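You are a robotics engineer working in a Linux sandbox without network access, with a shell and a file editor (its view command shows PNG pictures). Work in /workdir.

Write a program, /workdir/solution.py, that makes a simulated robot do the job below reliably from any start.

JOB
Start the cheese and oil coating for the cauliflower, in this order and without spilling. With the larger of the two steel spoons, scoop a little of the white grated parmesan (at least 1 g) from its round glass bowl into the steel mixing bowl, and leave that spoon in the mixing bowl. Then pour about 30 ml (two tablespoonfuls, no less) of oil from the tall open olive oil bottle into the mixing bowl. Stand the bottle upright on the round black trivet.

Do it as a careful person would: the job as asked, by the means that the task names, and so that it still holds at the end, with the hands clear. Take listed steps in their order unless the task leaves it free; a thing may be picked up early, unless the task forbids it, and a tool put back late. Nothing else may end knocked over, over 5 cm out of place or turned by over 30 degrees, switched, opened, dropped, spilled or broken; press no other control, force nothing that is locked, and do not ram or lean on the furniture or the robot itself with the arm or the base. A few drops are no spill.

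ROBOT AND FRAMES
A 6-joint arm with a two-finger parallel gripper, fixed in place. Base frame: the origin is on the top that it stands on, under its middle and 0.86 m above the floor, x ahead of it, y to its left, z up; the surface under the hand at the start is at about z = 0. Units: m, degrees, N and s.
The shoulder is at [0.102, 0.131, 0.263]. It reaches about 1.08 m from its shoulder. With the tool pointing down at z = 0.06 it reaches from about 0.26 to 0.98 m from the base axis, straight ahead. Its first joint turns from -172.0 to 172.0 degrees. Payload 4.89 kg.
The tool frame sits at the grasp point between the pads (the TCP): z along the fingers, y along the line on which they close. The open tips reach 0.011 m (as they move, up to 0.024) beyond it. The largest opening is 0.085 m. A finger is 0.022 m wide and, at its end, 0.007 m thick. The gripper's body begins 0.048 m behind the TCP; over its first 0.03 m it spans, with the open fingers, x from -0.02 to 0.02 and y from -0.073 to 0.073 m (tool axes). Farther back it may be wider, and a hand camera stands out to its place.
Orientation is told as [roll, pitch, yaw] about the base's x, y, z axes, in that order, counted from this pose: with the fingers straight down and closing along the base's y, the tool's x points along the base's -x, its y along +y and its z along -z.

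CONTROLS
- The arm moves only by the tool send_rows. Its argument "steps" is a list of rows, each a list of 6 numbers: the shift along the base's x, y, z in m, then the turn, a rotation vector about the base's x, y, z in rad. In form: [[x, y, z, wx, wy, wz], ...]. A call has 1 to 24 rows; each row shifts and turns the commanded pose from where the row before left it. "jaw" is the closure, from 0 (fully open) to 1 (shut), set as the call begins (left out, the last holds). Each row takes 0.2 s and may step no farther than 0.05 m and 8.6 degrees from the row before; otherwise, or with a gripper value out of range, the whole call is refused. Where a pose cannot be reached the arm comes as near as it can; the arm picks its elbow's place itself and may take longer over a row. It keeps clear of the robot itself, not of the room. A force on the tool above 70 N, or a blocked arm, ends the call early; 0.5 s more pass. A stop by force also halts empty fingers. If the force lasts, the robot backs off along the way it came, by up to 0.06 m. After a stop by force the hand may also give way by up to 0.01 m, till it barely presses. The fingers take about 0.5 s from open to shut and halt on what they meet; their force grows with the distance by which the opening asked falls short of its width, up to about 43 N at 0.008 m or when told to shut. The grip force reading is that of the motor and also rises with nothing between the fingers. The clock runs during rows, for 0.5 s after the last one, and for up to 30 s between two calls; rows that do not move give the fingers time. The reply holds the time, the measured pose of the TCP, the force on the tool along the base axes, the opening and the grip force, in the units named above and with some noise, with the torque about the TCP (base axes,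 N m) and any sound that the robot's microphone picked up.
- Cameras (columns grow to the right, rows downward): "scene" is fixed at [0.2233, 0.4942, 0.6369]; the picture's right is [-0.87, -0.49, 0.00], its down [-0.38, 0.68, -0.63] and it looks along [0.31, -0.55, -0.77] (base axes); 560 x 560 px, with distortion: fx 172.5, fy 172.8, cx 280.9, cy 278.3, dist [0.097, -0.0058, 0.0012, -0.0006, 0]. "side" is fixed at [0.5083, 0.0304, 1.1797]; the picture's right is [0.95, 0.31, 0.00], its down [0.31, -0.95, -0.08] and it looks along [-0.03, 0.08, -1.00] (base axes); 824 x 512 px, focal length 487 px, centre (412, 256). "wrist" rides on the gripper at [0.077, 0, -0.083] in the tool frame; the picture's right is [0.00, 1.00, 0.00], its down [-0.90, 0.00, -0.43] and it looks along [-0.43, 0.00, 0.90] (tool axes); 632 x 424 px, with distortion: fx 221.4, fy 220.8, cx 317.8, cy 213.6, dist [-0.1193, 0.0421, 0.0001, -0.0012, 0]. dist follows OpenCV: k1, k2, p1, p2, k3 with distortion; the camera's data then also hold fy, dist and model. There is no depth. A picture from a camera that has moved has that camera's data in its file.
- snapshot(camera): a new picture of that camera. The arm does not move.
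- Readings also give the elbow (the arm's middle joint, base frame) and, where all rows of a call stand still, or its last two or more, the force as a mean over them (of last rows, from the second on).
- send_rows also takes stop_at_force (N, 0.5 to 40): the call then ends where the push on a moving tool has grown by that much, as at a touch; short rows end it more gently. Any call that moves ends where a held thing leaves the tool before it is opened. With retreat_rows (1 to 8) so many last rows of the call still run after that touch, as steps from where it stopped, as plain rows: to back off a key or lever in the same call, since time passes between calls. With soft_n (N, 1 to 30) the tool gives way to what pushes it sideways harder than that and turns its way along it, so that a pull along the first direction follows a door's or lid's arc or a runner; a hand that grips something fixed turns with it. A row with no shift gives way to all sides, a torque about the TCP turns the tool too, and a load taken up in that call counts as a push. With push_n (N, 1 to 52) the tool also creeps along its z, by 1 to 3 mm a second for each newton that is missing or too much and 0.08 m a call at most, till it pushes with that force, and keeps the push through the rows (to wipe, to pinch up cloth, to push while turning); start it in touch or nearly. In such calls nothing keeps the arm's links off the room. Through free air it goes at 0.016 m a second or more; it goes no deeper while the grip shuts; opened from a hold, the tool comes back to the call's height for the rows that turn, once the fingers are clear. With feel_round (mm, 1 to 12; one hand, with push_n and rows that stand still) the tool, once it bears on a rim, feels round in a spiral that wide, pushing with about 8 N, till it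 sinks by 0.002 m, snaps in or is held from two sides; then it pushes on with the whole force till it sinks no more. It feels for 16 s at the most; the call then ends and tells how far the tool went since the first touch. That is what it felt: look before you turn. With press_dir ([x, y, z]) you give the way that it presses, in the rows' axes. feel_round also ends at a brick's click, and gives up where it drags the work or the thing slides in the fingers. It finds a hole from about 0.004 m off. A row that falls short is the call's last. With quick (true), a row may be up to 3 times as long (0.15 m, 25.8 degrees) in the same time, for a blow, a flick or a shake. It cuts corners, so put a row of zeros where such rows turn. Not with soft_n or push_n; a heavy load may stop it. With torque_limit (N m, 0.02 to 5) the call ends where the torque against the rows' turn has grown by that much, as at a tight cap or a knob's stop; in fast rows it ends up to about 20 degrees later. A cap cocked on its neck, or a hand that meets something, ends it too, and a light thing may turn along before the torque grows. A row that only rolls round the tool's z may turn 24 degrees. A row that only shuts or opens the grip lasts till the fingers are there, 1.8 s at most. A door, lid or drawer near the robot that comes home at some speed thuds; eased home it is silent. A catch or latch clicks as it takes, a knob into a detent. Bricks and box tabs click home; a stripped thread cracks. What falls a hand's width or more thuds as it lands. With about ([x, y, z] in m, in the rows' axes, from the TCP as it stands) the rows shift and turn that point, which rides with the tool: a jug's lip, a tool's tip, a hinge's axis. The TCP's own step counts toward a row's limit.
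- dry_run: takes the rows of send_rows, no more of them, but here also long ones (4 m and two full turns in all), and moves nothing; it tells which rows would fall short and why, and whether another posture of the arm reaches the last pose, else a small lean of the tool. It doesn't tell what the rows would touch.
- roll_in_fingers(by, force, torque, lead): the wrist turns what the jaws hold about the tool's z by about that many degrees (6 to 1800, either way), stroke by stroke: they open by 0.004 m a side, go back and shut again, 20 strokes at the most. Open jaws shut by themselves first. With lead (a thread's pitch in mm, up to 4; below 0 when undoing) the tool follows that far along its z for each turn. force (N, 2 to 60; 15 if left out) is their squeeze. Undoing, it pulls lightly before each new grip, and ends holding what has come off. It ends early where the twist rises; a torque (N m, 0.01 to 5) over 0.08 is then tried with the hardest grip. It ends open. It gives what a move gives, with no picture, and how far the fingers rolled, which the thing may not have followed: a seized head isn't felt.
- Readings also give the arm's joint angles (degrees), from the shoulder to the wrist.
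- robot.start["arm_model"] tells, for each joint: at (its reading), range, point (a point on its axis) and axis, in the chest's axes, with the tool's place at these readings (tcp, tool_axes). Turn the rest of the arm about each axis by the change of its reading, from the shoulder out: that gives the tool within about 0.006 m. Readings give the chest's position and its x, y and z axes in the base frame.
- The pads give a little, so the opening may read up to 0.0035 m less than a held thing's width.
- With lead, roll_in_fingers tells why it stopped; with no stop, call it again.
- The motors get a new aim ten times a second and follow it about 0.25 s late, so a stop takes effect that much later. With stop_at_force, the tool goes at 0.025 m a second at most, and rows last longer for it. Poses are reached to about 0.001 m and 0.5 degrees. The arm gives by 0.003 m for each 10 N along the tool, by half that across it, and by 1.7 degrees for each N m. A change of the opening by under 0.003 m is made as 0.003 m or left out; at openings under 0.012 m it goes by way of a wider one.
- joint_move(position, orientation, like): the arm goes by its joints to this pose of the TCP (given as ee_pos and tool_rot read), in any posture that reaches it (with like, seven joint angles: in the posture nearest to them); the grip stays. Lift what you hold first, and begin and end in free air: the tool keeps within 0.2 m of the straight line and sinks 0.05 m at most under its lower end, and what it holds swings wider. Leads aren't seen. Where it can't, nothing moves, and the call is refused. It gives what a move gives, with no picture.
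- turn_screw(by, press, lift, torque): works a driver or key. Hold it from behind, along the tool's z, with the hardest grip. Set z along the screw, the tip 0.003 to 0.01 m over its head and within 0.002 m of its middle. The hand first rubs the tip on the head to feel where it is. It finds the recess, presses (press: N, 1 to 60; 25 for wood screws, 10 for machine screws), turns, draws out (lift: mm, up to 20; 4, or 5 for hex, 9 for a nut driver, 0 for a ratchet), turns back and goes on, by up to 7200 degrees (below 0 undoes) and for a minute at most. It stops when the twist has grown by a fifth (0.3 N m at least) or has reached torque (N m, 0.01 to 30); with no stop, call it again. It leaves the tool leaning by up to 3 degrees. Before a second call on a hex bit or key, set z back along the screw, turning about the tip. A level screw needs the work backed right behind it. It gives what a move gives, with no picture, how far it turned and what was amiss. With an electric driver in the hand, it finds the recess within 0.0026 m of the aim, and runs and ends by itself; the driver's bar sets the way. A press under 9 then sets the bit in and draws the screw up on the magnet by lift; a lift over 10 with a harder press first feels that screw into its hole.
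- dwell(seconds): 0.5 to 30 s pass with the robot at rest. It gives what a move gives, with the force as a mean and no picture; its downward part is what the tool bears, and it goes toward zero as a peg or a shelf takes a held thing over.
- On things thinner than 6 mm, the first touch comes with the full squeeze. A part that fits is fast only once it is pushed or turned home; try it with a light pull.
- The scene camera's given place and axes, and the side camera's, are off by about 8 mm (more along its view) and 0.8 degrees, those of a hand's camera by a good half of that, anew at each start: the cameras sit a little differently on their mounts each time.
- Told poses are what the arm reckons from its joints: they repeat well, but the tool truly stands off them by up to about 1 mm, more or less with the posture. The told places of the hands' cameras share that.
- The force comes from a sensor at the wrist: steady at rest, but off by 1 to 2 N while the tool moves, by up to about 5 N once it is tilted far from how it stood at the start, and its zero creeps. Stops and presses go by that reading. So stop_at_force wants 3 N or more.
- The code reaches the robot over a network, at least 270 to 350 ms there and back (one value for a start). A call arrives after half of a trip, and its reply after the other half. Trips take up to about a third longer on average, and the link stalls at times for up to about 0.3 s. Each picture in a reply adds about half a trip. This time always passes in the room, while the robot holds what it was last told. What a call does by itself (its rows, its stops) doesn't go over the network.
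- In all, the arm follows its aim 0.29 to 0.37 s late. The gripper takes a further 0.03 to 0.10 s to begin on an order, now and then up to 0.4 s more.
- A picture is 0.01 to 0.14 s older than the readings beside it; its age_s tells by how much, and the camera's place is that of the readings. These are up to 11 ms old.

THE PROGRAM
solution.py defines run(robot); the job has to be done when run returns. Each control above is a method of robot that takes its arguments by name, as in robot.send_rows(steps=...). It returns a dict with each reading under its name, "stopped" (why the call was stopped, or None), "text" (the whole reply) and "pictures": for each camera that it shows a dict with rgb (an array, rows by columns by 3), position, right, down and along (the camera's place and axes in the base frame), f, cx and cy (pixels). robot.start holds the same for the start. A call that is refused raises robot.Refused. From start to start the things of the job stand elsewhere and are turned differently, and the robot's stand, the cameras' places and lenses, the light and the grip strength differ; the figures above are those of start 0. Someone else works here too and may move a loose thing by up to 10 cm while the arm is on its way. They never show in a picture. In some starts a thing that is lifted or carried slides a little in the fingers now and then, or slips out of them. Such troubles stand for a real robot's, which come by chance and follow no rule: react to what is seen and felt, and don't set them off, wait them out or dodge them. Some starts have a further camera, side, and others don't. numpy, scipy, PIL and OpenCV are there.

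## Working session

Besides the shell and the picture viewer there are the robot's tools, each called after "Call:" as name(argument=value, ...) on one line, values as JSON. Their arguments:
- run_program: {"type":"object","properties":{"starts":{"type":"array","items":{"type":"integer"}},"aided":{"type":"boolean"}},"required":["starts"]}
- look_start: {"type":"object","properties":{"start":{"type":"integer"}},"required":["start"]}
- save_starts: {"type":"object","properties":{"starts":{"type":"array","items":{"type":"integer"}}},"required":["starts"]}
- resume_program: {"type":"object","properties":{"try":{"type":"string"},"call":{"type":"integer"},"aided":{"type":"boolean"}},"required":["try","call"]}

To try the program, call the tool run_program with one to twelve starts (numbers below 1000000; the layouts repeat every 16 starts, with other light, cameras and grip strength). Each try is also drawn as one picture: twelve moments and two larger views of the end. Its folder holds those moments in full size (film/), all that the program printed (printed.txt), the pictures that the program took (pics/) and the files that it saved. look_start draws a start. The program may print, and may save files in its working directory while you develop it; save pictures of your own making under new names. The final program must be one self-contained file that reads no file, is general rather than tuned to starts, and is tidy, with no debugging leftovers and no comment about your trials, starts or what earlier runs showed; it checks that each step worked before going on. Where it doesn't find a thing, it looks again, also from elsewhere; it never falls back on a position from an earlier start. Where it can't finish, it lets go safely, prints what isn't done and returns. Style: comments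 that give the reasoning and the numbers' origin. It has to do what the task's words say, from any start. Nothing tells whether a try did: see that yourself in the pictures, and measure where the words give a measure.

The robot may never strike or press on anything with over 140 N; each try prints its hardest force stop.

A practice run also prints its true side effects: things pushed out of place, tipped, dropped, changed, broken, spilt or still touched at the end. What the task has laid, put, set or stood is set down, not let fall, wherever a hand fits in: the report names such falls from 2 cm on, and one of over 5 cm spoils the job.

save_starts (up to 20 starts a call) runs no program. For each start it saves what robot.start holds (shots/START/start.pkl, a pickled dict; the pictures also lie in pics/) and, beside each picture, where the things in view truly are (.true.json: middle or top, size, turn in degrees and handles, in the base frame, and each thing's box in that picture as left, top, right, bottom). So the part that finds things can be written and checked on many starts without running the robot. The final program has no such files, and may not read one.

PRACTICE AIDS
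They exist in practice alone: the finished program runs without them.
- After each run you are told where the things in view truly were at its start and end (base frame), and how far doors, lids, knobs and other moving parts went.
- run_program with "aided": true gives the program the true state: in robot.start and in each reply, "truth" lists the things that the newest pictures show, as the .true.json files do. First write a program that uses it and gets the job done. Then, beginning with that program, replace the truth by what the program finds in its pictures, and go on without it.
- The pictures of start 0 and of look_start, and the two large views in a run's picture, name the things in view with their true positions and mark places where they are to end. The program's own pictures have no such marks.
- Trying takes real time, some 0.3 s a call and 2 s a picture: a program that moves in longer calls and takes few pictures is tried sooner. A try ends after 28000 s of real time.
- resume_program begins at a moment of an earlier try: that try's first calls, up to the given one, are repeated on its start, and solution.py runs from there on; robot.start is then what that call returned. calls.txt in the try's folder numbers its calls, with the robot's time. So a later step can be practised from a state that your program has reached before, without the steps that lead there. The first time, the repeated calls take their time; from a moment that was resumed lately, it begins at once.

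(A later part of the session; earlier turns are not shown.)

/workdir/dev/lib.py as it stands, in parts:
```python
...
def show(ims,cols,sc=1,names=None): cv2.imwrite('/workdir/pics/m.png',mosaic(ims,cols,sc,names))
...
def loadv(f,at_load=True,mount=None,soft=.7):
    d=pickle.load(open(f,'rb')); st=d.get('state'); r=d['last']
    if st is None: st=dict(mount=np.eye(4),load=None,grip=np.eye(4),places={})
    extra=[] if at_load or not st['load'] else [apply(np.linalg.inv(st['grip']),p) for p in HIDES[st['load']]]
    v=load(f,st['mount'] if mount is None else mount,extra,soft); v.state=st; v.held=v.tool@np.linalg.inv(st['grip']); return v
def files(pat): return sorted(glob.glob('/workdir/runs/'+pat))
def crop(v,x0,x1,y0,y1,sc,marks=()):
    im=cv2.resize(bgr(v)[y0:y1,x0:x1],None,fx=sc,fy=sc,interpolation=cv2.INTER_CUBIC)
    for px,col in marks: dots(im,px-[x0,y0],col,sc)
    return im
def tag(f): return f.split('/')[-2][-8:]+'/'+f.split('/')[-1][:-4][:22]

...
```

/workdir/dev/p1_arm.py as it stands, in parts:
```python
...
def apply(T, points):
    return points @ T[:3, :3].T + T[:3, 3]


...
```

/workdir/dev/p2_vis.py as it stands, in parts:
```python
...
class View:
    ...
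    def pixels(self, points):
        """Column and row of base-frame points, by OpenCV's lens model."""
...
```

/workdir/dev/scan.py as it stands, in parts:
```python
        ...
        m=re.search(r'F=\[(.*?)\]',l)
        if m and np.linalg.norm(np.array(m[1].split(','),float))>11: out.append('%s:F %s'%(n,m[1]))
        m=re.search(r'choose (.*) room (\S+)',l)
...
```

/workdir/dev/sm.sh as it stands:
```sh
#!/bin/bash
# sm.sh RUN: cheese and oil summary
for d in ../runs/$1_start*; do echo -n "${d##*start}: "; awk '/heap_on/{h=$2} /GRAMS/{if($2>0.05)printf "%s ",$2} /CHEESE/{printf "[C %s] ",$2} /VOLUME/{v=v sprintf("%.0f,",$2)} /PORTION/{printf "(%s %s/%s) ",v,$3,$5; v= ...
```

Call:
run_program(starts=[358,359,360,361,362,363,364,365,366,367,368,369], aided=true)

```text
start 358: the program ran to its end; ended at 423 s after 224 calls; force stops 0; side effects: none; picture: runs/029_start358/film.png
truly, at the start (base frame, m): spoon middle [0.597, -0.006, 0.009], turned -119.0 degrees; parmesan bowl middle [0.193, 0.34, 0.022], turned 0.0 degrees; small mixing bowl middle [0.383, -0.104, 0.039], turned -71.0 degrees; olive oil bottle middle [0.845, 0.032, 0.144], turned -105.0 degrees; trivet middle [0.66, 0.19, 0.009], turned 0.0 degrees
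truly, at the end (base frame, m): spoon middle [0.366, -0.143, 0.057], turned 65.0 degrees; parmesan bowl middle [0.193, 0.34, 0.022], turned 0.0 degrees; small mixing bowl middle [0.383, -0.104, 0.039], turned -71.0 degrees; olive oil bottle middle [0.661, 0.189, 0.162], turned -73.0 degrees; trivet middle [0.66, 0.19, 0.009], turned 0.0 degrees; seasoning dish middle [0.468, 0.132, 0.012], turned -1.0 degrees; garlic dish middle [0.587, 0.326, 0.012], turned -3.0 degrees; pepper dish middle [0.348, 0.138, 0.012], turned 0.0 degrees; glass oil cup middle [0.451, 0.328, 0.022], turned 0.0 degrees; butter pat middle [0.335, 0.332, 0.016]; teaspoon middle [0.83, 0.125, 0.007], turned 4.0 degrees; butter bowl middle [0.319, 0.33, 0.021], turned 0.0 degrees; butter pat middle [0.307, 0.319, 0.011]; salt dish middle [0.24, 0.14, 0.012], turned -1.0 degrees; butter pat middle [0.311, 0.354, 0.022]; lid middle [0.86, -0.05, 0.01], turned 0.0 degrees
truly, parts that move: dial turns from 0 (shut) to 355 (open) degrees: 0 at the start, 0 to 0 on the way, 0 at the end
Trying again: the bottle has slid in the fingers

start 359: the program ran to its end; ended at 434 s after 232 calls; force stops 0; side effects: none; picture: runs/029_start359/film.png
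truly, at the start (base frame, m): spoon middle [0.7, -0.605, 0.009], turned -97.0 degrees; parmesan bowl middle [0.66, -0.038, 0.022], turned -45.0 degrees; small mixing bowl middle [0.448, -0.487, 0.039], turned 83.0 degrees; olive oil bottle middle [0.79, -0.723, 0.144], turned 108.0 degrees; trivet middle [0.884, -0.473, 0.009], turned -45.0 degrees; cauliflower middle [0.545, 0.057, 0.052], turned -45.0 degrees; salt dish middle [0.552, -0.212, 0.012], turned -46.0 degrees; butter pat middle [0.725, -0.133, 0.011]; butter pat middle [0.753, -0.11, 0.022]; butter bowl middle [0.742, -0.133, 0.021], turned -45.0 degrees; butter pat middle [0.755, -0.143, 0.016]; pepper dish middle [0.627, -0.29, 0.012], turned -45.0 degrees
truly, at the end (base frame, m): spoon middle [0.461, -0.527, 0.058], turned 113.0 degrees; parmesan bowl middle [0.66, -0.038, 0.022], turned -45.0 degrees; small mixing bowl middle [0.448, -0.487, 0.039], turned 83.0 degrees; olive oil bottle middle [0.883, -0.475, 0.162], turned 149.0 degrees; trivet middle [0.884, -0.473, 0.009], turned -45.0 degrees; seasoning dish middle [0.707, -0.379, 0.012], turned -46.0 degrees; garlic dish middle [0.928, -0.325, 0.012], turned -47.0 degrees; pepper dish middle [0.627, -0.29, 0.012], turned -45.0 degrees; glass oil cup middle [0.834, -0.228, 0.022], turned -45.0 degrees; butter pat middle [0.755, -0.143, 0.016]; butter bowl middle [0.742, -0.133, 0.021], turned -45.0 degrees; butter pat middle [0.725, -0.133, 0.011]; salt dish middle [0.552, -0.212, 0.012], turned -46.0 degrees; butter pat middle [0.753, -0.11, 0.022]; teaspoon middle [0.958, -0.64, 0.007], turned -41.0 degrees; lid middle [0.856, -0.785, 0.01], turned -45.0 degrees
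truly, parts that move: dial turns from 0 (shut) to 355 (open) degrees: 0 at the start, 0 to 0 on the way, 0 at the end
Trying again: the bottle has slid in the fingers
Trying again: the bottle has slid in the fingers

start 360: the program ran to its end; ended at 281 s after 161 calls; force stops 0; side effects: none; picture: runs/029_start360/film.png
truly, at the start (base frame, m): spoon middle [0.885, -0.063, 0.009], turned 45.0 degrees; parmesan bowl middle [0.495, 0.321, 0.022], turned 180.0 degrees; small mixing bowl middle [0.664, -0.049, 0.039], turned 127.0 degrees; olive oil bottle middle [1.035, -0.063, 0.144], turned -114.0 degrees; trivet middle [0.948, 0.185, 0.009], turned -179.0 degrees; cauliflower middle [0.345, 0.376, 0.052], turned 0.0 degrees; salt dish middle [0.54, 0.19, 0.012], turned -1.0 degrees; butter pat middle [0.611, 0.404, 0.022]; butter pat middle [0.607, 0.369, 0.011]; butter bowl middle [0.619, 0.38, 0.021], turned 0.0 degrees; butter pat middle [0.635, 0.382, 0.016]; dial middle [0.3, 0.65, 0.048], turned to 0.0 degrees (shut 0.0, open 355.0); steel pot middle [-0.035, 0.335, 0.139], turned 0.0 degrees; kitchen timer middle [0.3, 0.65, 0.017], turned 0.0 degrees
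truly, at the end (base frame, m): spoon middle [0.634, -0.08, 0.058], turned 54.0 degrees; parmesan bowl middle [0.495, 0.321, 0.022], turned 180.0 degrees; small mixing bowl middle [0.664, -0.049, 0.039], turned 127.0 degrees; olive oil bottle middle [0.948, 0.186, 0.162], turned -80.0 degrees; trivet middle [0.948, 0.185, 0.009], turned -179.0 degrees; seasoning dish middle [0.768, 0.182, 0.012], turned -1.0 degrees; pepper dish middle [0.648, 0.188, 0.012], turned 0.0 degrees; garlic dish middle [0.887, 0.376, 0.012], turned -3.0 degrees; glass oil cup middle [0.751, 0.378, 0.022], turned 0.0 degrees; salt dish middle [0.54, 0.19, 0.012], turned -1.0 degrees; teaspoon middle [1.13, 0.175, 0.007], turned 4.0 degrees; butter pat middle [0.635, 0.382, 0.016]; butter bowl middle [0.619, 0.38, 0.021], turned 0.0 degrees; butter pat middle [0.607, 0.369, 0.011]; lid middle [1.16, 0.0, 0.01], turned 0.0 degrees; butter pat middle [0.611, 0.404, 0.022]
truly, parts that move: dial turns from 0 (shut) to 355 (open) degrees: 0 at the start, 0 to 0 on the way, 0 at the end

start 361: the program ran to its end; ended at 408 s after 229 calls; force stops 0; side effects: none; picture: runs/029_start361/film.png
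truly, at the start (base frame, m): spoon middle [0.649, -0.491, 0.009], turned -65.0 degrees; parmesan bowl middle [0.624, -0.003, 0.022], turned -45.0 degrees; small mixing bowl middle [0.468, -0.37, 0.039], turned 25.0 degrees; olive oil bottle middle [0.729, -0.734, 0.144], turned -122.0 degrees; trivet middle [0.849, -0.438, 0.009], turned -45.0 degrees; salt dish middle [0.517, -0.177, 0.012], turned -46.0 degrees
truly, at the end (base frame, m): spoon middle [0.439, -0.403, 0.058], turned 57.0 degrees; parmesan bowl middle [0.624, -0.003, 0.022], turned -45.0 degrees; small mixing bowl middle [0.468, -0.37, 0.039], turned 25.0 degrees; olive oil bottle middle [0.849, -0.435, 0.162], turned -109.0 degrees; trivet middle [0.849, -0.438, 0.009], turned -45.0 degrees; seasoning dish middle [0.672, -0.344, 0.012], turned -46.0 degrees; garlic dish middle [0.893, -0.29, 0.012], turned -47.0 degrees; glass oil cup middle [0.799, -0.192, 0.022], turned -45.0 degrees; pepper dish middle [0.591, -0.255, 0.012], turned -45.0 degrees; butter pat middle [0.72, -0.108, 0.016]; butter bowl middle [0.706, -0.098, 0.021], turned -45.0 degrees; butter pat middle [0.69, -0.097, 0.011]; butter pat middle [0.718, -0.075, 0.022]; salt dish middle [0.517, -0.177, 0.012], turned -46.0 degrees; teaspoon middle [0.923, -0.604, 0.007], turned -41.0 degrees; lid middle [0.821, -0.749, 0.01], turned -45.0 degrees
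truly, parts that move: dial turns from 0 (shut) to 355 (open) degrees: 0 at the start, 0 to 0 on the way, 0 at the end
Trying again: the spoon sits badly in the fingers
Trying again: the fingers shut to 0 mm, which is not the spoon

start 362: the program ran to its end; ended at 302 s after 173 calls; force stops 0; side effects: none; picture: runs/029_start362/film.png
truly, at the start (base frame, m): spoon middle [0.451, -0.52, 0.009], turned 20.0 degrees; parmesan bowl middle [0.377, 0.103, 0.022], turned -45.0 degrees; small mixing bowl middle [0.216, -0.286, 0.039], turned 167.0 degrees; olive oil bottle middle [0.637, -0.677, 0.144], turned 61.0 degrees; trivet middle [0.601, -0.332, 0.009], turned -45.0 degrees
truly, at the end (base frame, m): spoon middle [0.183, -0.316, 0.058], turned 48.0 degrees; parmesan bowl middle [0.377, 0.103, 0.022], turned -45.0 degrees; small mixing bowl middle [0.216, -0.286, 0.039], turned 167.0 degrees; olive oil bottle middle [0.604, -0.33, 0.162], turned 29.0 degrees; trivet middle [0.601, -0.332, 0.009], turned -45.0 degrees; garlic dish middle [0.645, -0.184, 0.012], turned -47.0 degrees; glass oil cup middle [0.551, -0.086, 0.022], turned -45.0 degrees; seasoning dish middle [0.424, -0.238, 0.012], turned -46.0 degrees; pepper dish middle [0.344, -0.149, 0.012], turned -45.0 degrees; butter pat middle [0.472, -0.002, 0.016]; butter bowl middle [0.459, 0.008, 0.021], turned -45.0 degrees; butter pat middle [0.442, 0.008, 0.011]; butter pat middle [0.47, 0.031, 0.022]; salt dish middle [0.269, -0.071, 0.012], turned -46.0 degrees; teaspoon middle [0.675, -0.498, 0.007], turned -41.0 degrees; potted succulent middle [0.929, -0.083, 0.071], turned -45.0 degrees
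truly, parts that move: dial turns from 0 (shut) to 355 (open) degrees: 0 at the start, 0 to 0 on the way, 0 at the end

start 363: the program ran to its end; ended at 335 s after 178 calls; force stops 0; side effects: none; picture: runs/029_start363/film.png
truly, at the start (base frame, m): spoon middle [0.639, -0.529, 0.009], turned -123.0 degrees; parmesan bowl middle [0.66, -0.038, 0.022], turned -45.0 degrees; small mixing bowl middle [0.51, -0.398, 0.039], turned 73.0 degrees; olive oil bottle middle [0.727, -0.789, 0.144], turned -28.0 degrees; trivet middle [0.884, -0.473, 0.009], turned -45.0 degrees; salt dish middle [0.552, -0.212, 0.012], turned -46.0 degrees; cauliflower middle [0.545, 0.057, 0.052], turned -45.0 degrees; pepper dish middle [0.627, -0.29, 0.012], turned -45.0 degrees
truly, at the end (base frame, m): spoon middle [0.537, -0.365, 0.057], turned -126.0 degrees; parmesan bowl middle [0.66, -0.038, 0.022], turned -45.0 degrees; small mixing bowl middle [0.51, -0.398, 0.039], turned 73.0 degrees; olive oil bottle middle [0.882, -0.474, 0.162], turned -30.0 degrees; trivet middle [0.884, -0.473, 0.009], turned -45.0 degrees; seasoning dish middle [0.707, -0.379, 0.012], turned -46.0 degrees; garlic dish middle [0.928, -0.325, 0.012], turned -47.0 degrees; glass oil cup middle [0.834, -0.228, 0.022], turned -45.0 degrees; pepper dish middle [0.627, -0.29, 0.012], turned -45.0 degrees; butter pat middle [0.755, -0.143, 0.016]; butter bowl middle [0.742, -0.133, 0.021], turned -45.0 degrees; butter pat middle [0.725, -0.133, 0.011]; butter pat middle [0.753, -0.11, 0.022]; salt dish middle [0.552, -0.212, 0.012], turned -46.0 degrees; teaspoon middle [0.958, -0.64, 0.007], turned -41.0 degrees; lid middle [0.856, -0.785, 0.01], turned -45.0 degrees
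truly, parts that move: dial turns from 0 (shut) to 355 (open) degrees: 0 at the start, 0 to 0 on the way, 0 at the end

start 364: the program ran to its end; ended at 345 s after 186 calls; force stops 0; side effects: none; picture: runs/029_start364/film.png
truly, at the start (base frame, m): spoon middle [0.68, 0.001, 0.009], turned -23.0 degrees; parmesan bowl middle [0.188, 0.353, 0.022], turned 1.0 degrees; small mixing bowl middle [0.391, -0.103, 0.039], turned 122.0 degrees; olive oil bottle middle [0.852, 0.194, 0.144], turned -104.0 degrees; trivet middle [0.66, 0.19, 0.009], turned 0.0 degrees
truly, at the end (base frame, m): spoon middle [0.357, -0.134, 0.058], turned 40.0 degrees; parmesan bowl middle [0.188, 0.353, 0.022], turned 1.0 degrees; small mixing bowl middle [0.391, -0.103, 0.039], turned 122.0 degrees; olive oil bottle middle [0.66, 0.187, 0.162], turned -76.0 degrees; trivet middle [0.66, 0.19, 0.009], turned 0.0 degrees; seasoning dish middle [0.468, 0.132, 0.012], turned -1.0 degrees; garlic dish middle [0.587, 0.326, 0.012], turned -3.0 degrees; glass oil cup middle [0.451, 0.328, 0.022], turned 0.0 degrees; pepper dish middle [0.348, 0.138, 0.012], turned 0.0 degrees; butter pat middle [0.335, 0.332, 0.016]; butter bowl middle [0.319, 0.33, 0.021], turned 0.0 degrees; butter pat middle [0.307, 0.319, 0.011]; butter pat middle [0.311, 0.354, 0.022]; teaspoon middle [0.83, 0.125, 0.007], turned 4.0 degrees; salt dish middle [0.24, 0.14, 0.012], turned -1.0 degrees; lid middle [0.86, -0.05, 0.01], turned 0.0 degrees
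truly, parts that move: dial turns from 0 (shut) to 355 (open) degrees: 0 at the start, 0 to 0 on the way, 0 at the end

start 365: the program ran to its end; ended at 295 s after 167 calls; force stops 0; side effects: none; picture: runs/029_start365/film.png
truly, at the start (base frame, m): spoon middle [0.357, -0.52, 0.009], turned -136.0 degrees; parmesan bowl middle [0.386, 0.109, 0.022], turned -42.0 degrees; small mixing bowl middle [0.208, -0.311, 0.039], turned 166.0 degrees; olive oil bottle middle [0.751, -0.423, 0.144], turned -43.0 degrees; trivet middle [0.521, -0.364, 0.009], turned 49.0 degrees
truly, at the end (base frame, m): spoon middle [0.165, -0.301, 0.058], turned -3.0 degrees; parmesan bowl middle [0.386, 0.109, 0.022], turned -42.0 degrees; small mixing bowl middle [0.208, -0.311, 0.039], turned 166.0 degrees; olive oil bottle middle [0.521, -0.368, 0.162], turned -62.0 degrees; trivet middle [0.521, -0.364, 0.009], turned 49.0 degrees; seasoning dish middle [0.424, -0.238, 0.012], turned -46.0 degrees; pepper dish middle [0.344, -0.149, 0.012], turned -45.0 degrees; glass oil cup middle [0.551, -0.086, 0.022], turned -45.0 degrees; garlic dish middle [0.645, -0.184, 0.012], turned -47.0 degrees; butter pat middle [0.472, -0.002, 0.016]; butter bowl middle [0.459, 0.008, 0.021], turned -45.0 degrees; butter pat middle [0.442, 0.008, 0.011]; salt dish middle [0.269, -0.071, 0.012], turned -46.0 degrees; butter pat middle [0.47, 0.031, 0.022]; teaspoon middle [0.675, -0.498, 0.007], turned -41.0 degrees; lid middle [0.573, -0.643, 0.01], turned -45.0 degrees
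truly, parts that move: dial turns from 0 (shut) to 355 (open) degrees: 0 at the start, 0 to 0 on the way, 0 at the end

start 366: the program ran to its end; ended at 477 s after 259 calls; force stops 0; side effects: none; picture: runs/029_start366/film.png
truly, at the start (base frame, m): spoon middle [0.688, -0.581, 0.009], turned 139.0 degrees; parmesan bowl middle [0.695, -0.073, 0.022], turned -45.0 degrees; small mixing bowl middle [0.458, -0.516, 0.039], turned -142.0 degrees; olive oil bottle middle [0.719, -0.798, 0.144], turned 115.0 degrees; trivet middle [0.919, -0.509, 0.009], turned -45.0 degrees; cauliflower middle [0.581, 0.022, 0.052], turned -45.0 degrees; salt dish middle [0.587, -0.247, 0.012], turned -46.0 degrees; butter pat middle [0.761, -0.168, 0.011]; butter bowl middle [0.777, -0.168, 0.021], turned -45.0 degrees; pepper dish middle [0.662, -0.325, 0.012], turned -45.0 degrees; butter pat middle [0.788, -0.146, 0.022]; butter pat middle [0.79, -0.178, 0.016]
truly, at the end (base frame, m): spoon middle [0.485, -0.48, 0.058], turned -131.0 degrees; parmesan bowl middle [0.695, -0.073, 0.022], turned -45.0 degrees; small mixing bowl middle [0.458, -0.516, 0.039], turned -142.0 degrees; olive oil bottle middle [0.92, -0.512, 0.162], turned 150.0 degrees; trivet middle [0.919, -0.509, 0.009], turned -45.0 degrees; seasoning dish middle [0.743, -0.415, 0.012], turned -46.0 degrees; garlic dish middle [0.964, -0.361, 0.012], turned -47.0 degrees; glass oil cup middle [0.869, -0.263, 0.022], turned -45.0 degrees; pepper dish middle [0.662, -0.325, 0.012], turned -45.0 degrees; butter pat middle [0.79, -0.178, 0.016]; butter bowl middle [0.777, -0.168, 0.021], turned -45.0 degrees; butter pat middle [0.761, -0.168, 0.011]; teaspoon middle [0.994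, -0.675, 0.007], turned -41.0 degrees; salt dish middle [0.587, -0.247, 0.012], turned -46.0 degrees; butter pat middle [0.788, -0.146, 0.022]; lid middle [0.891, -0.82, 0.01], turned -45.0 degrees
truly, parts that move: dial turns from 0 (shut) to 355 (open) degrees: 0 at the start, 0 to 0 on the way, 0 at the end
Trying again: the spoon sits badly in the fingers
Trying again: the spoon sits badly in the fingers
Trying again: the held thing has slipped

start 367: the program ran to its end; ended at 354 s after 191 calls; force stops 0; side effects: none; picture: runs/029_start367/film.png
truly, at the start (base frame, m): spoon middle [0.603, 0.026, 0.009], turned 27.0 degrees; parmesan bowl middle [0.193, 0.34, 0.022], turned 0.0 degrees; small mixing bowl middle [0.386, -0.054, 0.039], turned -1.0 degrees; olive oil bottle middle [0.863, 0.039, 0.144], turned 17.0 degrees; trivet middle [0.66, 0.19, 0.009], turned 0.0 degrees; seasoning dish middle [0.468, 0.132, 0.012], turned -1.0 degrees; glass oil cup middle [0.451, 0.328, 0.022], turned 0.0 degrees; garlic dish middle [0.587, 0.326, 0.012], turned -3.0 degrees; pepper dish middle [0.348, 0.138, 0.012], turned 0.0 degrees
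truly, at the end (base frame, m): spoon middle [0.368, -0.107, 0.062], turned 72.0 degrees; parmesan bowl middle [0.193, 0.34, 0.022], turned 0.0 degrees; small mixing bowl middle [0.386, -0.054, 0.039], turned -1.0 degrees; olive oil bottle middle [0.657, 0.194, 0.162], turned 17.0 degrees; trivet middle [0.66, 0.19, 0.009], turned 0.0 degrees; seasoning dish middle [0.468, 0.132, 0.012], turned -1.0 degrees; garlic dish middle [0.587, 0.326, 0.012], turned -3.0 degrees; pepper dish middle [0.348, 0.138, 0.012], turned 0.0 degrees; glass oil cup middle [0.451, 0.328, 0.022], turned 0.0 degrees; butter bowl middle [0.319, 0.33, 0.021], turned 0.0 degrees; teaspoon middle [0.83, 0.125, 0.007], turned 4.0 degrees; salt dish middle [0.24, 0.14, 0.012], turned -1.0 degrees; butter pat middle [0.311, 0.354, 0.022]; lid middle [0.86, -0.05, 0.01], turned 0.0 degrees; whisk middle [0.965, 0.23, 0.023], turned 92.0 degrees
truly, parts that move: dial turns from 0 (shut) to 355 (open) degrees: 0 at the start, 0 to 0 on the way, 0 at the end
Trying again: the bottle has slid in the fingers

start 368: the program ran to its end; ended at 290 s after 158 calls; force stops 0; side effects: none; picture: runs/029_start368/film.png
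truly, at the start (base frame, m): spoon middle [0.63, -0.067, 0.009], turned -167.0 degrees; parmesan bowl middle [0.193, 0.34, 0.022], turned 0.0 degrees; small mixing bowl middle [0.411, -0.087, 0.039], turned -88.0 degrees; olive oil bottle middle [0.868, -0.128, 0.144], turned -15.0 degrees; trivet middle [0.65, 0.171, 0.009], turned -89.0 degrees
truly, at the end (base frame, m): spoon middle [0.42, -0.129, 0.058], turned 94.0 degrees; parmesan bowl middle [0.193, 0.34, 0.022], turned 0.0 degrees; small mixing bowl middle [0.411, -0.087, 0.039], turned -88.0 degrees; olive oil bottle middle [0.648, 0.17, 0.162], turned 5.0 degrees; trivet middle [0.65, 0.171, 0.009], turned -89.0 degrees; seasoning dish middle [0.468, 0.132, 0.012], turned -1.0 degrees; garlic dish middle [0.587, 0.326, 0.012], turned -3.0 degrees; glass oil cup middle [0.451, 0.328, 0.022], turned 0.0 degrees; pepper dish middle [0.348, 0.138, 0.012], turned 0.0 degrees; butter pat middle [0.335, 0.332, 0.016]; butter bowl middle [0.319, 0.33, 0.021], turned 0.0 degrees; butter pat middle [0.307, 0.319, 0.011]; butter pat middle [0.311, 0.354, 0.022]; salt dish middle [0.24, 0.14, 0.012], turned -1.0 degrees; teaspoon middle [0.83, 0.125, 0.007], turned 4.0 degrees; lid middle [0.86, -0.05, 0.01], turned 0.0 degrees

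start 369: the program ran to its end; ended at 332 s after 199 calls; force stops 0; side effects: none; picture: runs/029_start369/film.png
truly, at the start (base frame, m): spoon middle [0.376, -0.484, 0.009], turned -54.0 degrees; parmesan bowl middle [0.377, 0.103, 0.022], turned -45.0 degrees; small mixing bowl middle [0.21, -0.305, 0.039], turned -33.0 degrees; olive oil bottle middle [0.659, -0.671, 0.144], turned -125.0 degrees; trivet middle [0.533, -0.329, 0.009], turned -46.0 degrees; seasoning dish middle [0.424, -0.238, 0.012], turned -46.0 degrees; lid middle [0.573, -0.643, 0.01], turned -45.0 degrees; pepper dish middle [0.344, -0.149, 0.012], turned -45.0 degrees; teaspoon middle [0.675, -0.498, 0.007], turned -41.0 degrees
truly, at the end (base frame, m): spoon middle [0.179, -0.334, 0.058], turned 40.0 degrees; parmesan bowl middle [0.377, 0.103, 0.022], turned -45.0 degrees; small mixing bowl middle [0.21, -0.305, 0.039], turned -33.0 degrees; olive oil bottle middle [0.535, -0.321, 0.162], turned -125.0 degrees; trivet middle [0.533, -0.329, 0.009], turned -46.0 degrees; seasoning dish middle [0.424, -0.238, 0.012], turned -46.0 degrees; pepper dish middle [0.344, -0.149, 0.012], turned -45.0 degrees; glass oil cup middle [0.551, -0.086, 0.022], turned -45.0 degrees; garlic dish middle [0.645, -0.184, 0.012], turned -47.0 degrees; salt dish middle [0.269, -0.071, 0.012], turned -46.0 degrees; butter pat middle [0.472, -0.002, 0.016]; butter bowl middle [0.459, 0.008, 0.021], turned -45.0 degrees; butter pat middle [0.442, 0.008, 0.011]; butter pat middle [0.47, 0.031, 0.022]; teaspoon middle [0.675, -0.498, 0.007], turned -41.0 degrees; lid middle [0.573, -0.643, 0.01], turned -45.0 degrees
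truly, parts that move: dial turns from 0 (shut) to 355 (open) degrees: 0 at the start, 0 to 0 on the way, 0 at the end
Trying again: the held thing has slipped
```

```bash
cd /workdir/dev; ./sm.sh 029; sed -i "s/>11: out/>19: out/" scan.py; python3 scan.py 029 | cut -c1-800; cat bowlpics.py; python3 bowlpics.py 029
```

```text
358: 2.44 1.97 1.39 [C 1.39] 1.43 1.44 0.35 [C 1.73] ! (460,462,438,438,442,435,436,438,433, 2.6/20.0) (406,410,403, 29.5/20.0) (402,405,398, 4.5/4.0) => 36.6
359: 1.69 2.50 2.67 [C 1.69] ! (447,447,448,429,428,430, 18.3/20.0) (416,416,417, 12.7/14.0) (413,412,414, 3.3/4.5) ! => 34.3
360: 1.51 1.74 1.64 [C 1.51] (413,415,411,414,410,415,400,396,401, 14.1/20.0) (385,381,387, 14.5/17.2) (378,374,380, 7.1/6.3) => 35.7
361: 4.24 ! ! 0.83 1.73 1.54 [C 0.83] 1.53 1.52 1.51 [C 2.34] (348,348,345,345,350,350,323,328,329, 22.0/20.0) (314,318,320, 9.5/11.2) (310,316,317, 2.6/4.1) => 34.1
362: 2.13 2.57 2.09 [C 2.09] (389,389,388,389,391,392,370,371,372, 20.1/20.0) (357,358,361, 12.1/12.7) (354,355,358, 3.3/4.0) => 35.5
363: 2.23 2.36 2.35 [C 2.23] (397,397,395,396,397,396,389,390,367,387,387,388, 9.6/20.0) (376,377,376, 10.4/20.0) (368,368,367, 8.8/12.8) (362,362,361, 5.8/6.2) => 34.6
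364: 1.36 2.16 1.83 0.29 0.33 [C 1.03] 0.30 0.35 0.65 0.61 0.69 [C 1.64] (310,306,310,308,310,313,288,291,294, 18.8/20.0) (272,277,278, 16.0/13.7) => 34.8
365: 2.02 2.06 1.93 [C 1.93] (458,457,437,438,436,438,430,429,431, 7.3/20.0) (405,403,406, 25.9/20.0) (401,400,402, 3.5/4.0) => 36.6
366: 0.21 ! 0.27 ! ! 0.32 1.69 2.08 2.18 [C 1.69] (426,426,427,425,426,427,381,408,411,408,410,411, 16.5/20.0) (396,396,398, 13.0/15.4) (392,391,394, 4.2/5.6) (388,388,389, 4.3/4.0) => 37.9
367: 1.75 1.76 1.51 0.12 [C 1.51] ! (333,328,332,332,335,337,310,313,315, 21.9/20.0) (293,298,300, 15.0/11.4) => 36.9
368: 0.31 2.33 2.62 2.28 [C 2.28] (379,384,381,384,382,382,365,362,362, 19.9/20.0) (326,325,349,349,349,348, 14.4/12.8) => 34.2
369: ! 1.74 2.75 2.40 [C 1.74] (383,385,383,386,386,384,367,368,365, 18.8/20.0) (368,354,351,354,355,352, 13.4/13.6) (351,351,349, 3.0/4.0) => 35.2
358 dry6 55:find mixing bowl LOW 0.40; 125:"the bottle has slid in the fingers"
359  103:"the bottle has slid in the fingers"; 141:find mixing bowl LOW 0.41; 182:"the bottle has slid in the fingers"
360  69:leaning_spoon 0.69 [0, -1, 1] dt14
361  39:held_spoon 0.27 [-1, -5, 11] dt2; 39:"the spoon sits badly in the fingers"; 46:STOP lay_spoon; 64:"the fingers shut to 0 mm, which is not the spoon"
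362 dry12 173:find trivet 0.38 [0, 8, 0] dt0
363  135:track_bottle LOW 0.83; 143:track_bottle LOW 0.84; 151:track_bottle LOW 0.83; 159:track_bottle LOW 0.84
364 dry3 
365 dry6 106:find mixing bowl LOW 0.43; 167:find trivet 0.33 [-5, 8, 0] dt0
366  39:"the spoon sits badly in the fingers"; 46:STOP lay_spoon; 75:"the spoon sits badly in the fingers"; 94:spoon_in_space 0.30 [0, -1, 0] dt15; 98:fit_spoon 0.39 [1, 1, 0] dt15; 101:STOP pick_spoon; 101:"the held thing has slipped"; 259:find trivet LOW 0.33
367  55:find mixing bowl LOW 0.36; 98:held_bottle LOW 0.23; 98:"the bottle has slid in the fingers"; 100:held_bottle LOW 0.23; 158:fit_rim 0.73 [-8, 4, 0] dt0; 166:fit_rim 0.73 [-8, 4, 0] dt0
368  68:leaning_spoon 0.62 [1, -4, 5] dt10; 119:fit_rim 0.72 [-8, 3, 0] dt0; 127:fit_rim 0.73 [-8, 4, 0] dt0; 158:find trivet 0.32 [-8, -1, 0] dt0
369 dry12 39:STOP pick_spoon; 39:"the held thing has slipped"; 79:find mixing bowl LOW 0.42; 132:find mixing bowl LOW 0.43
from lib import *
import re
ims=[];nm=[]
for d in files(sys.argv[1]+'_start*'):
    fs=sorted(glob.glob(d+'/v*locate-leave*'))
    if not fs: continue
    v=loadv(fs[-1]); c=flat(v.state['places']['mixing bowl'][:3,3]); g=level_grid(c+.008*UP,.045,.0003)[::-1]
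    ims.append(read(v.rgb,v.pixels(g))[:,:,::-1].astype(np.uint8).copy()); nm.append(d.split('start')[-1]+' '+','.join(re.findall(r'CHEESE (\S+)',open(d+'/log.txt').read())))
show(ims,4,1,nm)
```

View /workdir/pics/m.png

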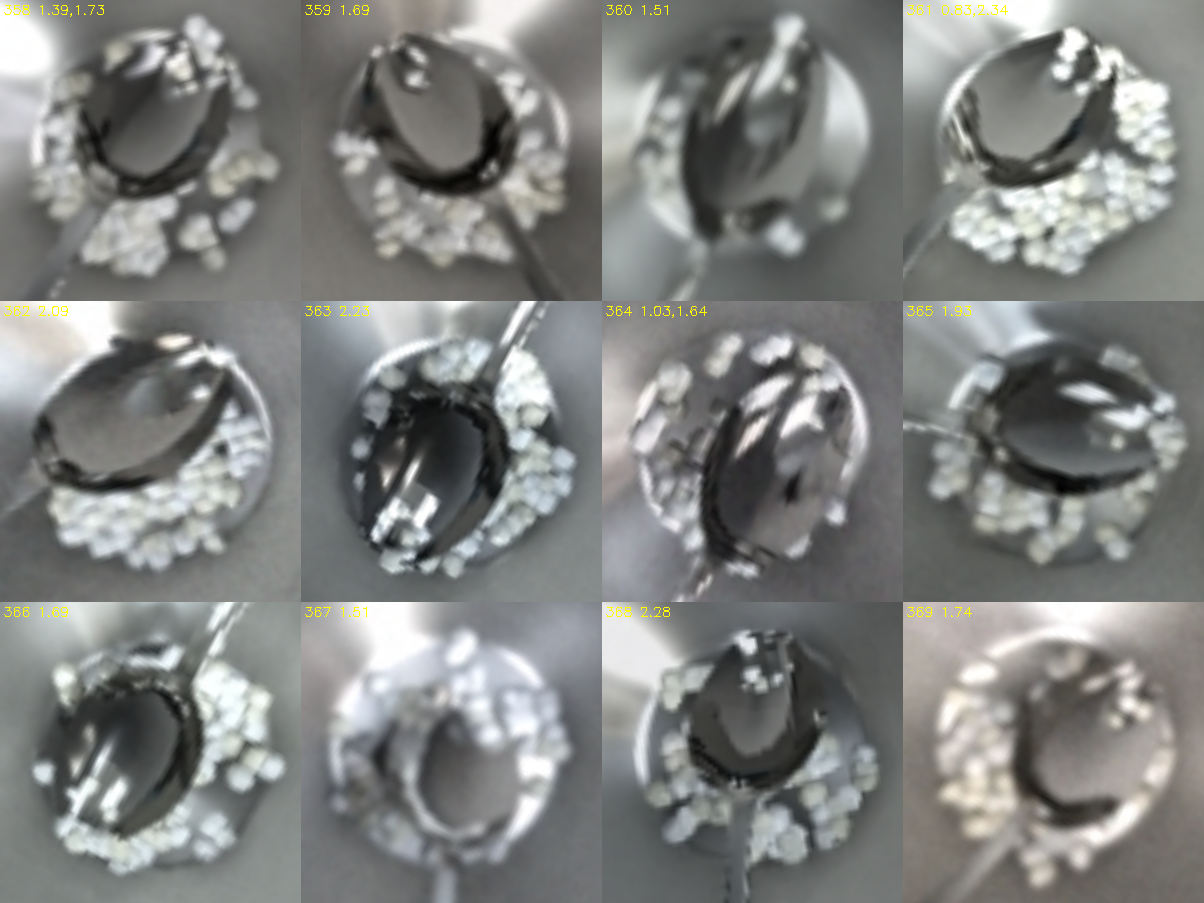

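```bash
cd /workdir/dev; cat > t101.py <<'EOF'
from lib import *
ims=[];nm=[]
for s in ('360','364','367'):
    fs=[f for f in files('029_start%s/v*pkl'%s) if re.search('scoop-spoon|bring_over-tip|tip_out-tip',f)] if 0 else [f for f in files('029_start%s/v*pkl'%s) if any(k in f for k in ('_scoop-','bring_over-tip','tip_out-'))]
    for f in fs:
        v=loadv(f); p=v.pixels(apply(v.held,np.array([.065,0,.014]))).astype(int)
        ims.append(crop(v,p[0]-75,p[0]+75,max(p[1]-90,0),max(p[1]-90,0)+150,2)); nm.append(tag(f)[5:20])
show(ims,5,1,nm)
EOF
python3 t101.py
```

```text
(no output)
```

View /workdir/pics/m.png

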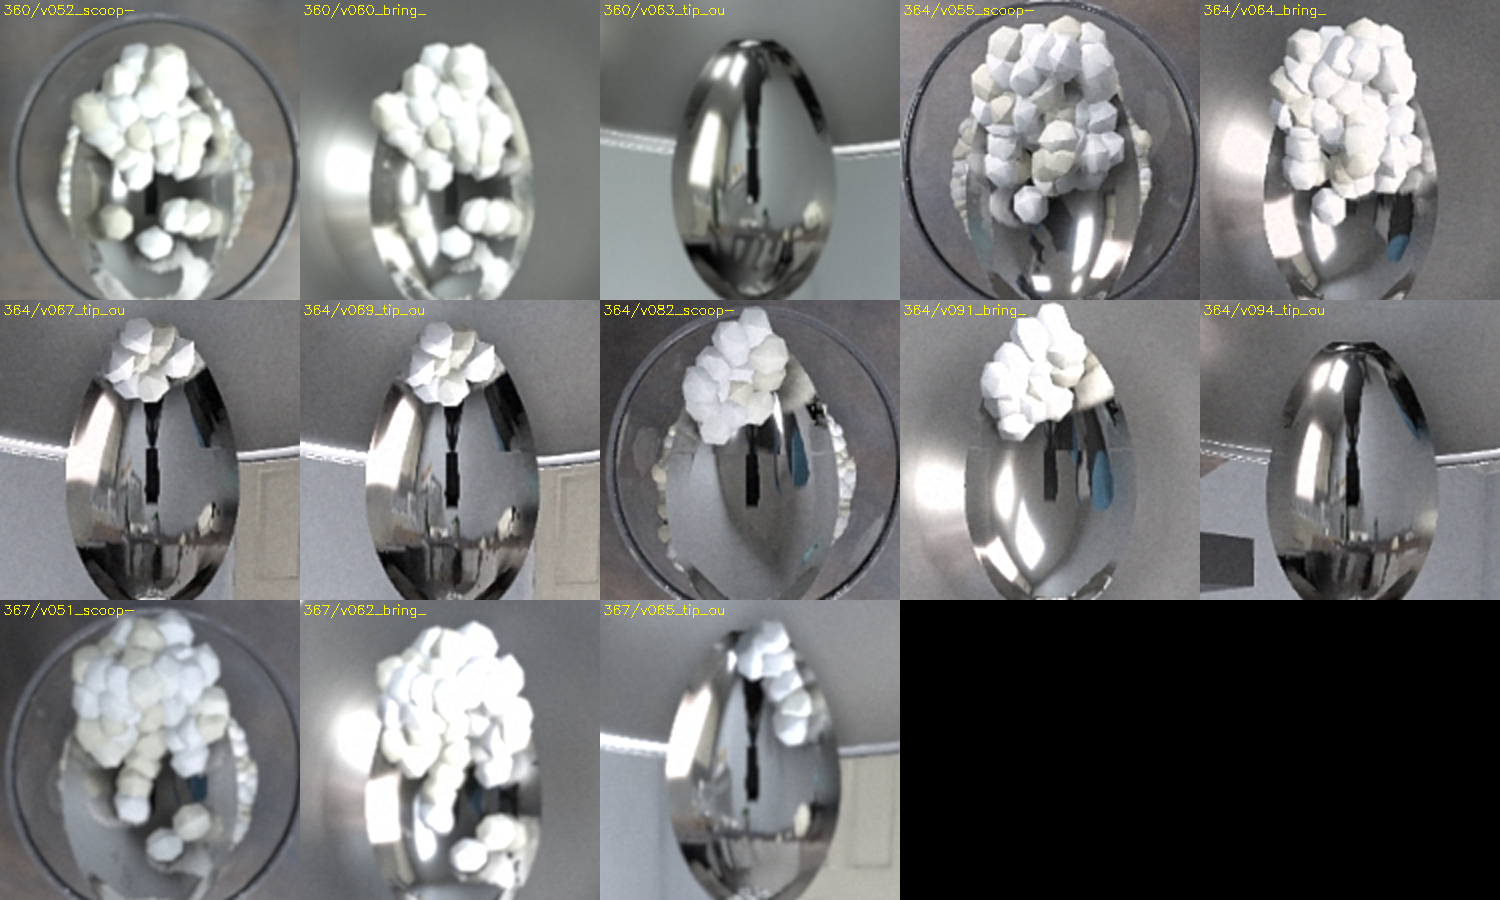

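```bash
cd /workdir/dev; cat x7.py; grep -h -o "side effects: [^;]*;" ../runs/025_start*/* 2>/dev/null | head; for d in ../runs/025_start*; do echo -n "${d: -3}: "; grep -E "GRAMS|CHEESE" $d/log.txt | awk '{printf "%s%s ", ($1=="CHEESE"?"C":""), $2}'; echo; done; ls ../runs/025_start316 | head -60 | tr '\n' ' '
```

```text
ENOUGH = 4.0
_tip7 = tip_out
def tip_out(w):
    real = w.places['mixing bowl']; SIZES['real'] = SIZES['mixing bowl']; w.places['real'] = real; w.places['mixing bowl'] = w.places['trivet']
    w.still_there = lambda n: True; w.locate = lambda n, near, a=None: (w.travel(shifted(near, .05 * UP)), w.look())
    try:
        way = _tip7(w); w.arm.retrace(spoon_path(w, 'mixing bowl', DUMP, *way))
    finally:
        w.places['mixing bowl'] = w.places.pop('real'); del w.still_there, w.locate
    return way
def spoon_over(w):
    steps = []
    while w.cheese < ENOUGH:
        scoop(w); tip_out(w); steps.append(round(w.cheese, 2))
    print('estimated', steps); raise Trouble('done')
316: 0.00 0.00 0.00 2.50 2.43 2.40 0.00 C2.40 0.00 0.00 0.92 1.04 1.04 0.00 C3.44 0.00 0.00 0.41 0.41 0.45 1.45 1.51 1.64 0.00 C5.09 
317: 0.00 0.00 0.00 4.83 5.01 3.95 0.00 C3.95 0.00 0.00 1.26 1.80 2.42 0.00 C6.37 
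318: 
319: 0.00 0.00 0.00 3.42 3.47 3.47 0.00 C3.47 0.00 0.00 0.87 4.02 1.37 0.09 C4.84 
320: 0.40 0.00 0.00 3.33 3.99 4.34 0.00 C4.34 
321: 0.00 0.00 0.00 5.04 4.77 5.02 0.00 C5.02 
322: 0.00 0.00 0.00 2.29 2.61 2.55 0.00 C2.55 0.00 0.00 1.00 
323: 0.00 0.00 0.00 3.09 
calls.txt film film.png log.txt pics printed.txt solution.py v000_start.pkl v001___init__-_init2.pkl v003_survey-_run_module_as_main.pkl v006_survey-_run_module_as_main.pkl v009_survey-_run_module_as_main.pkl v012_survey-_run_module_as_main.pkl v015_survey-_run_module_as_main.pkl v018_survey-_run_module_as_main.pkl v021_survey-_run_module_as_main.pkl v025_search_spoon-add_cheese.pkl v029_search_spoon-add_cheese.pkl v032_search_spoon-add_cheese.pkl v036_grasp_spoon-<genexpr>.pkl v044_search_spoon-add_cheese.pkl v048_search_spoon-add_cheese.pkl v051_search_spoon-add_cheese.pkl v054_search_spoon-add_cheese.pkl v057_search_spoon-add_cheese.pkl v060_search_spoon-add_cheese.pkl v064_search_spoon-add_cheese.pkl v067_search_spoon-add_cheese.pkl v071_grasp_spoon-<genexpr>.pkl v075_pick_spoon-add_cheese.pkl v083_locate-bring_over.pkl v087_bring_over-scoop.pkl v091_scoop-spoon_over.pkl v095_<lambda>-bring_over.pkl v099_bring_over-tip_out.pkl v102_tip_out-tip_out.pkl v111_locate-bring_over.pkl v118_bring_over-scoop.pkl v122_scoop-spoon_over.pkl v127_<lambda>-bring_over.pkl v131_bring_over-tip_out.pkl v134_tip_out-tip_out.pkl v142_locate-bring_over.pkl v146_bring_over-scoop.pkl v150_scoop-spoon_over.pkl v154_locate-bring_over.pkl v158_bring_over-scoop.pkl v162_scoop-spoon_over.pkl v166_<lambda>-bring_over.pkl v170_bring_over-tip_out.pkl v173_tip_out-tip_out.pkl 
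```

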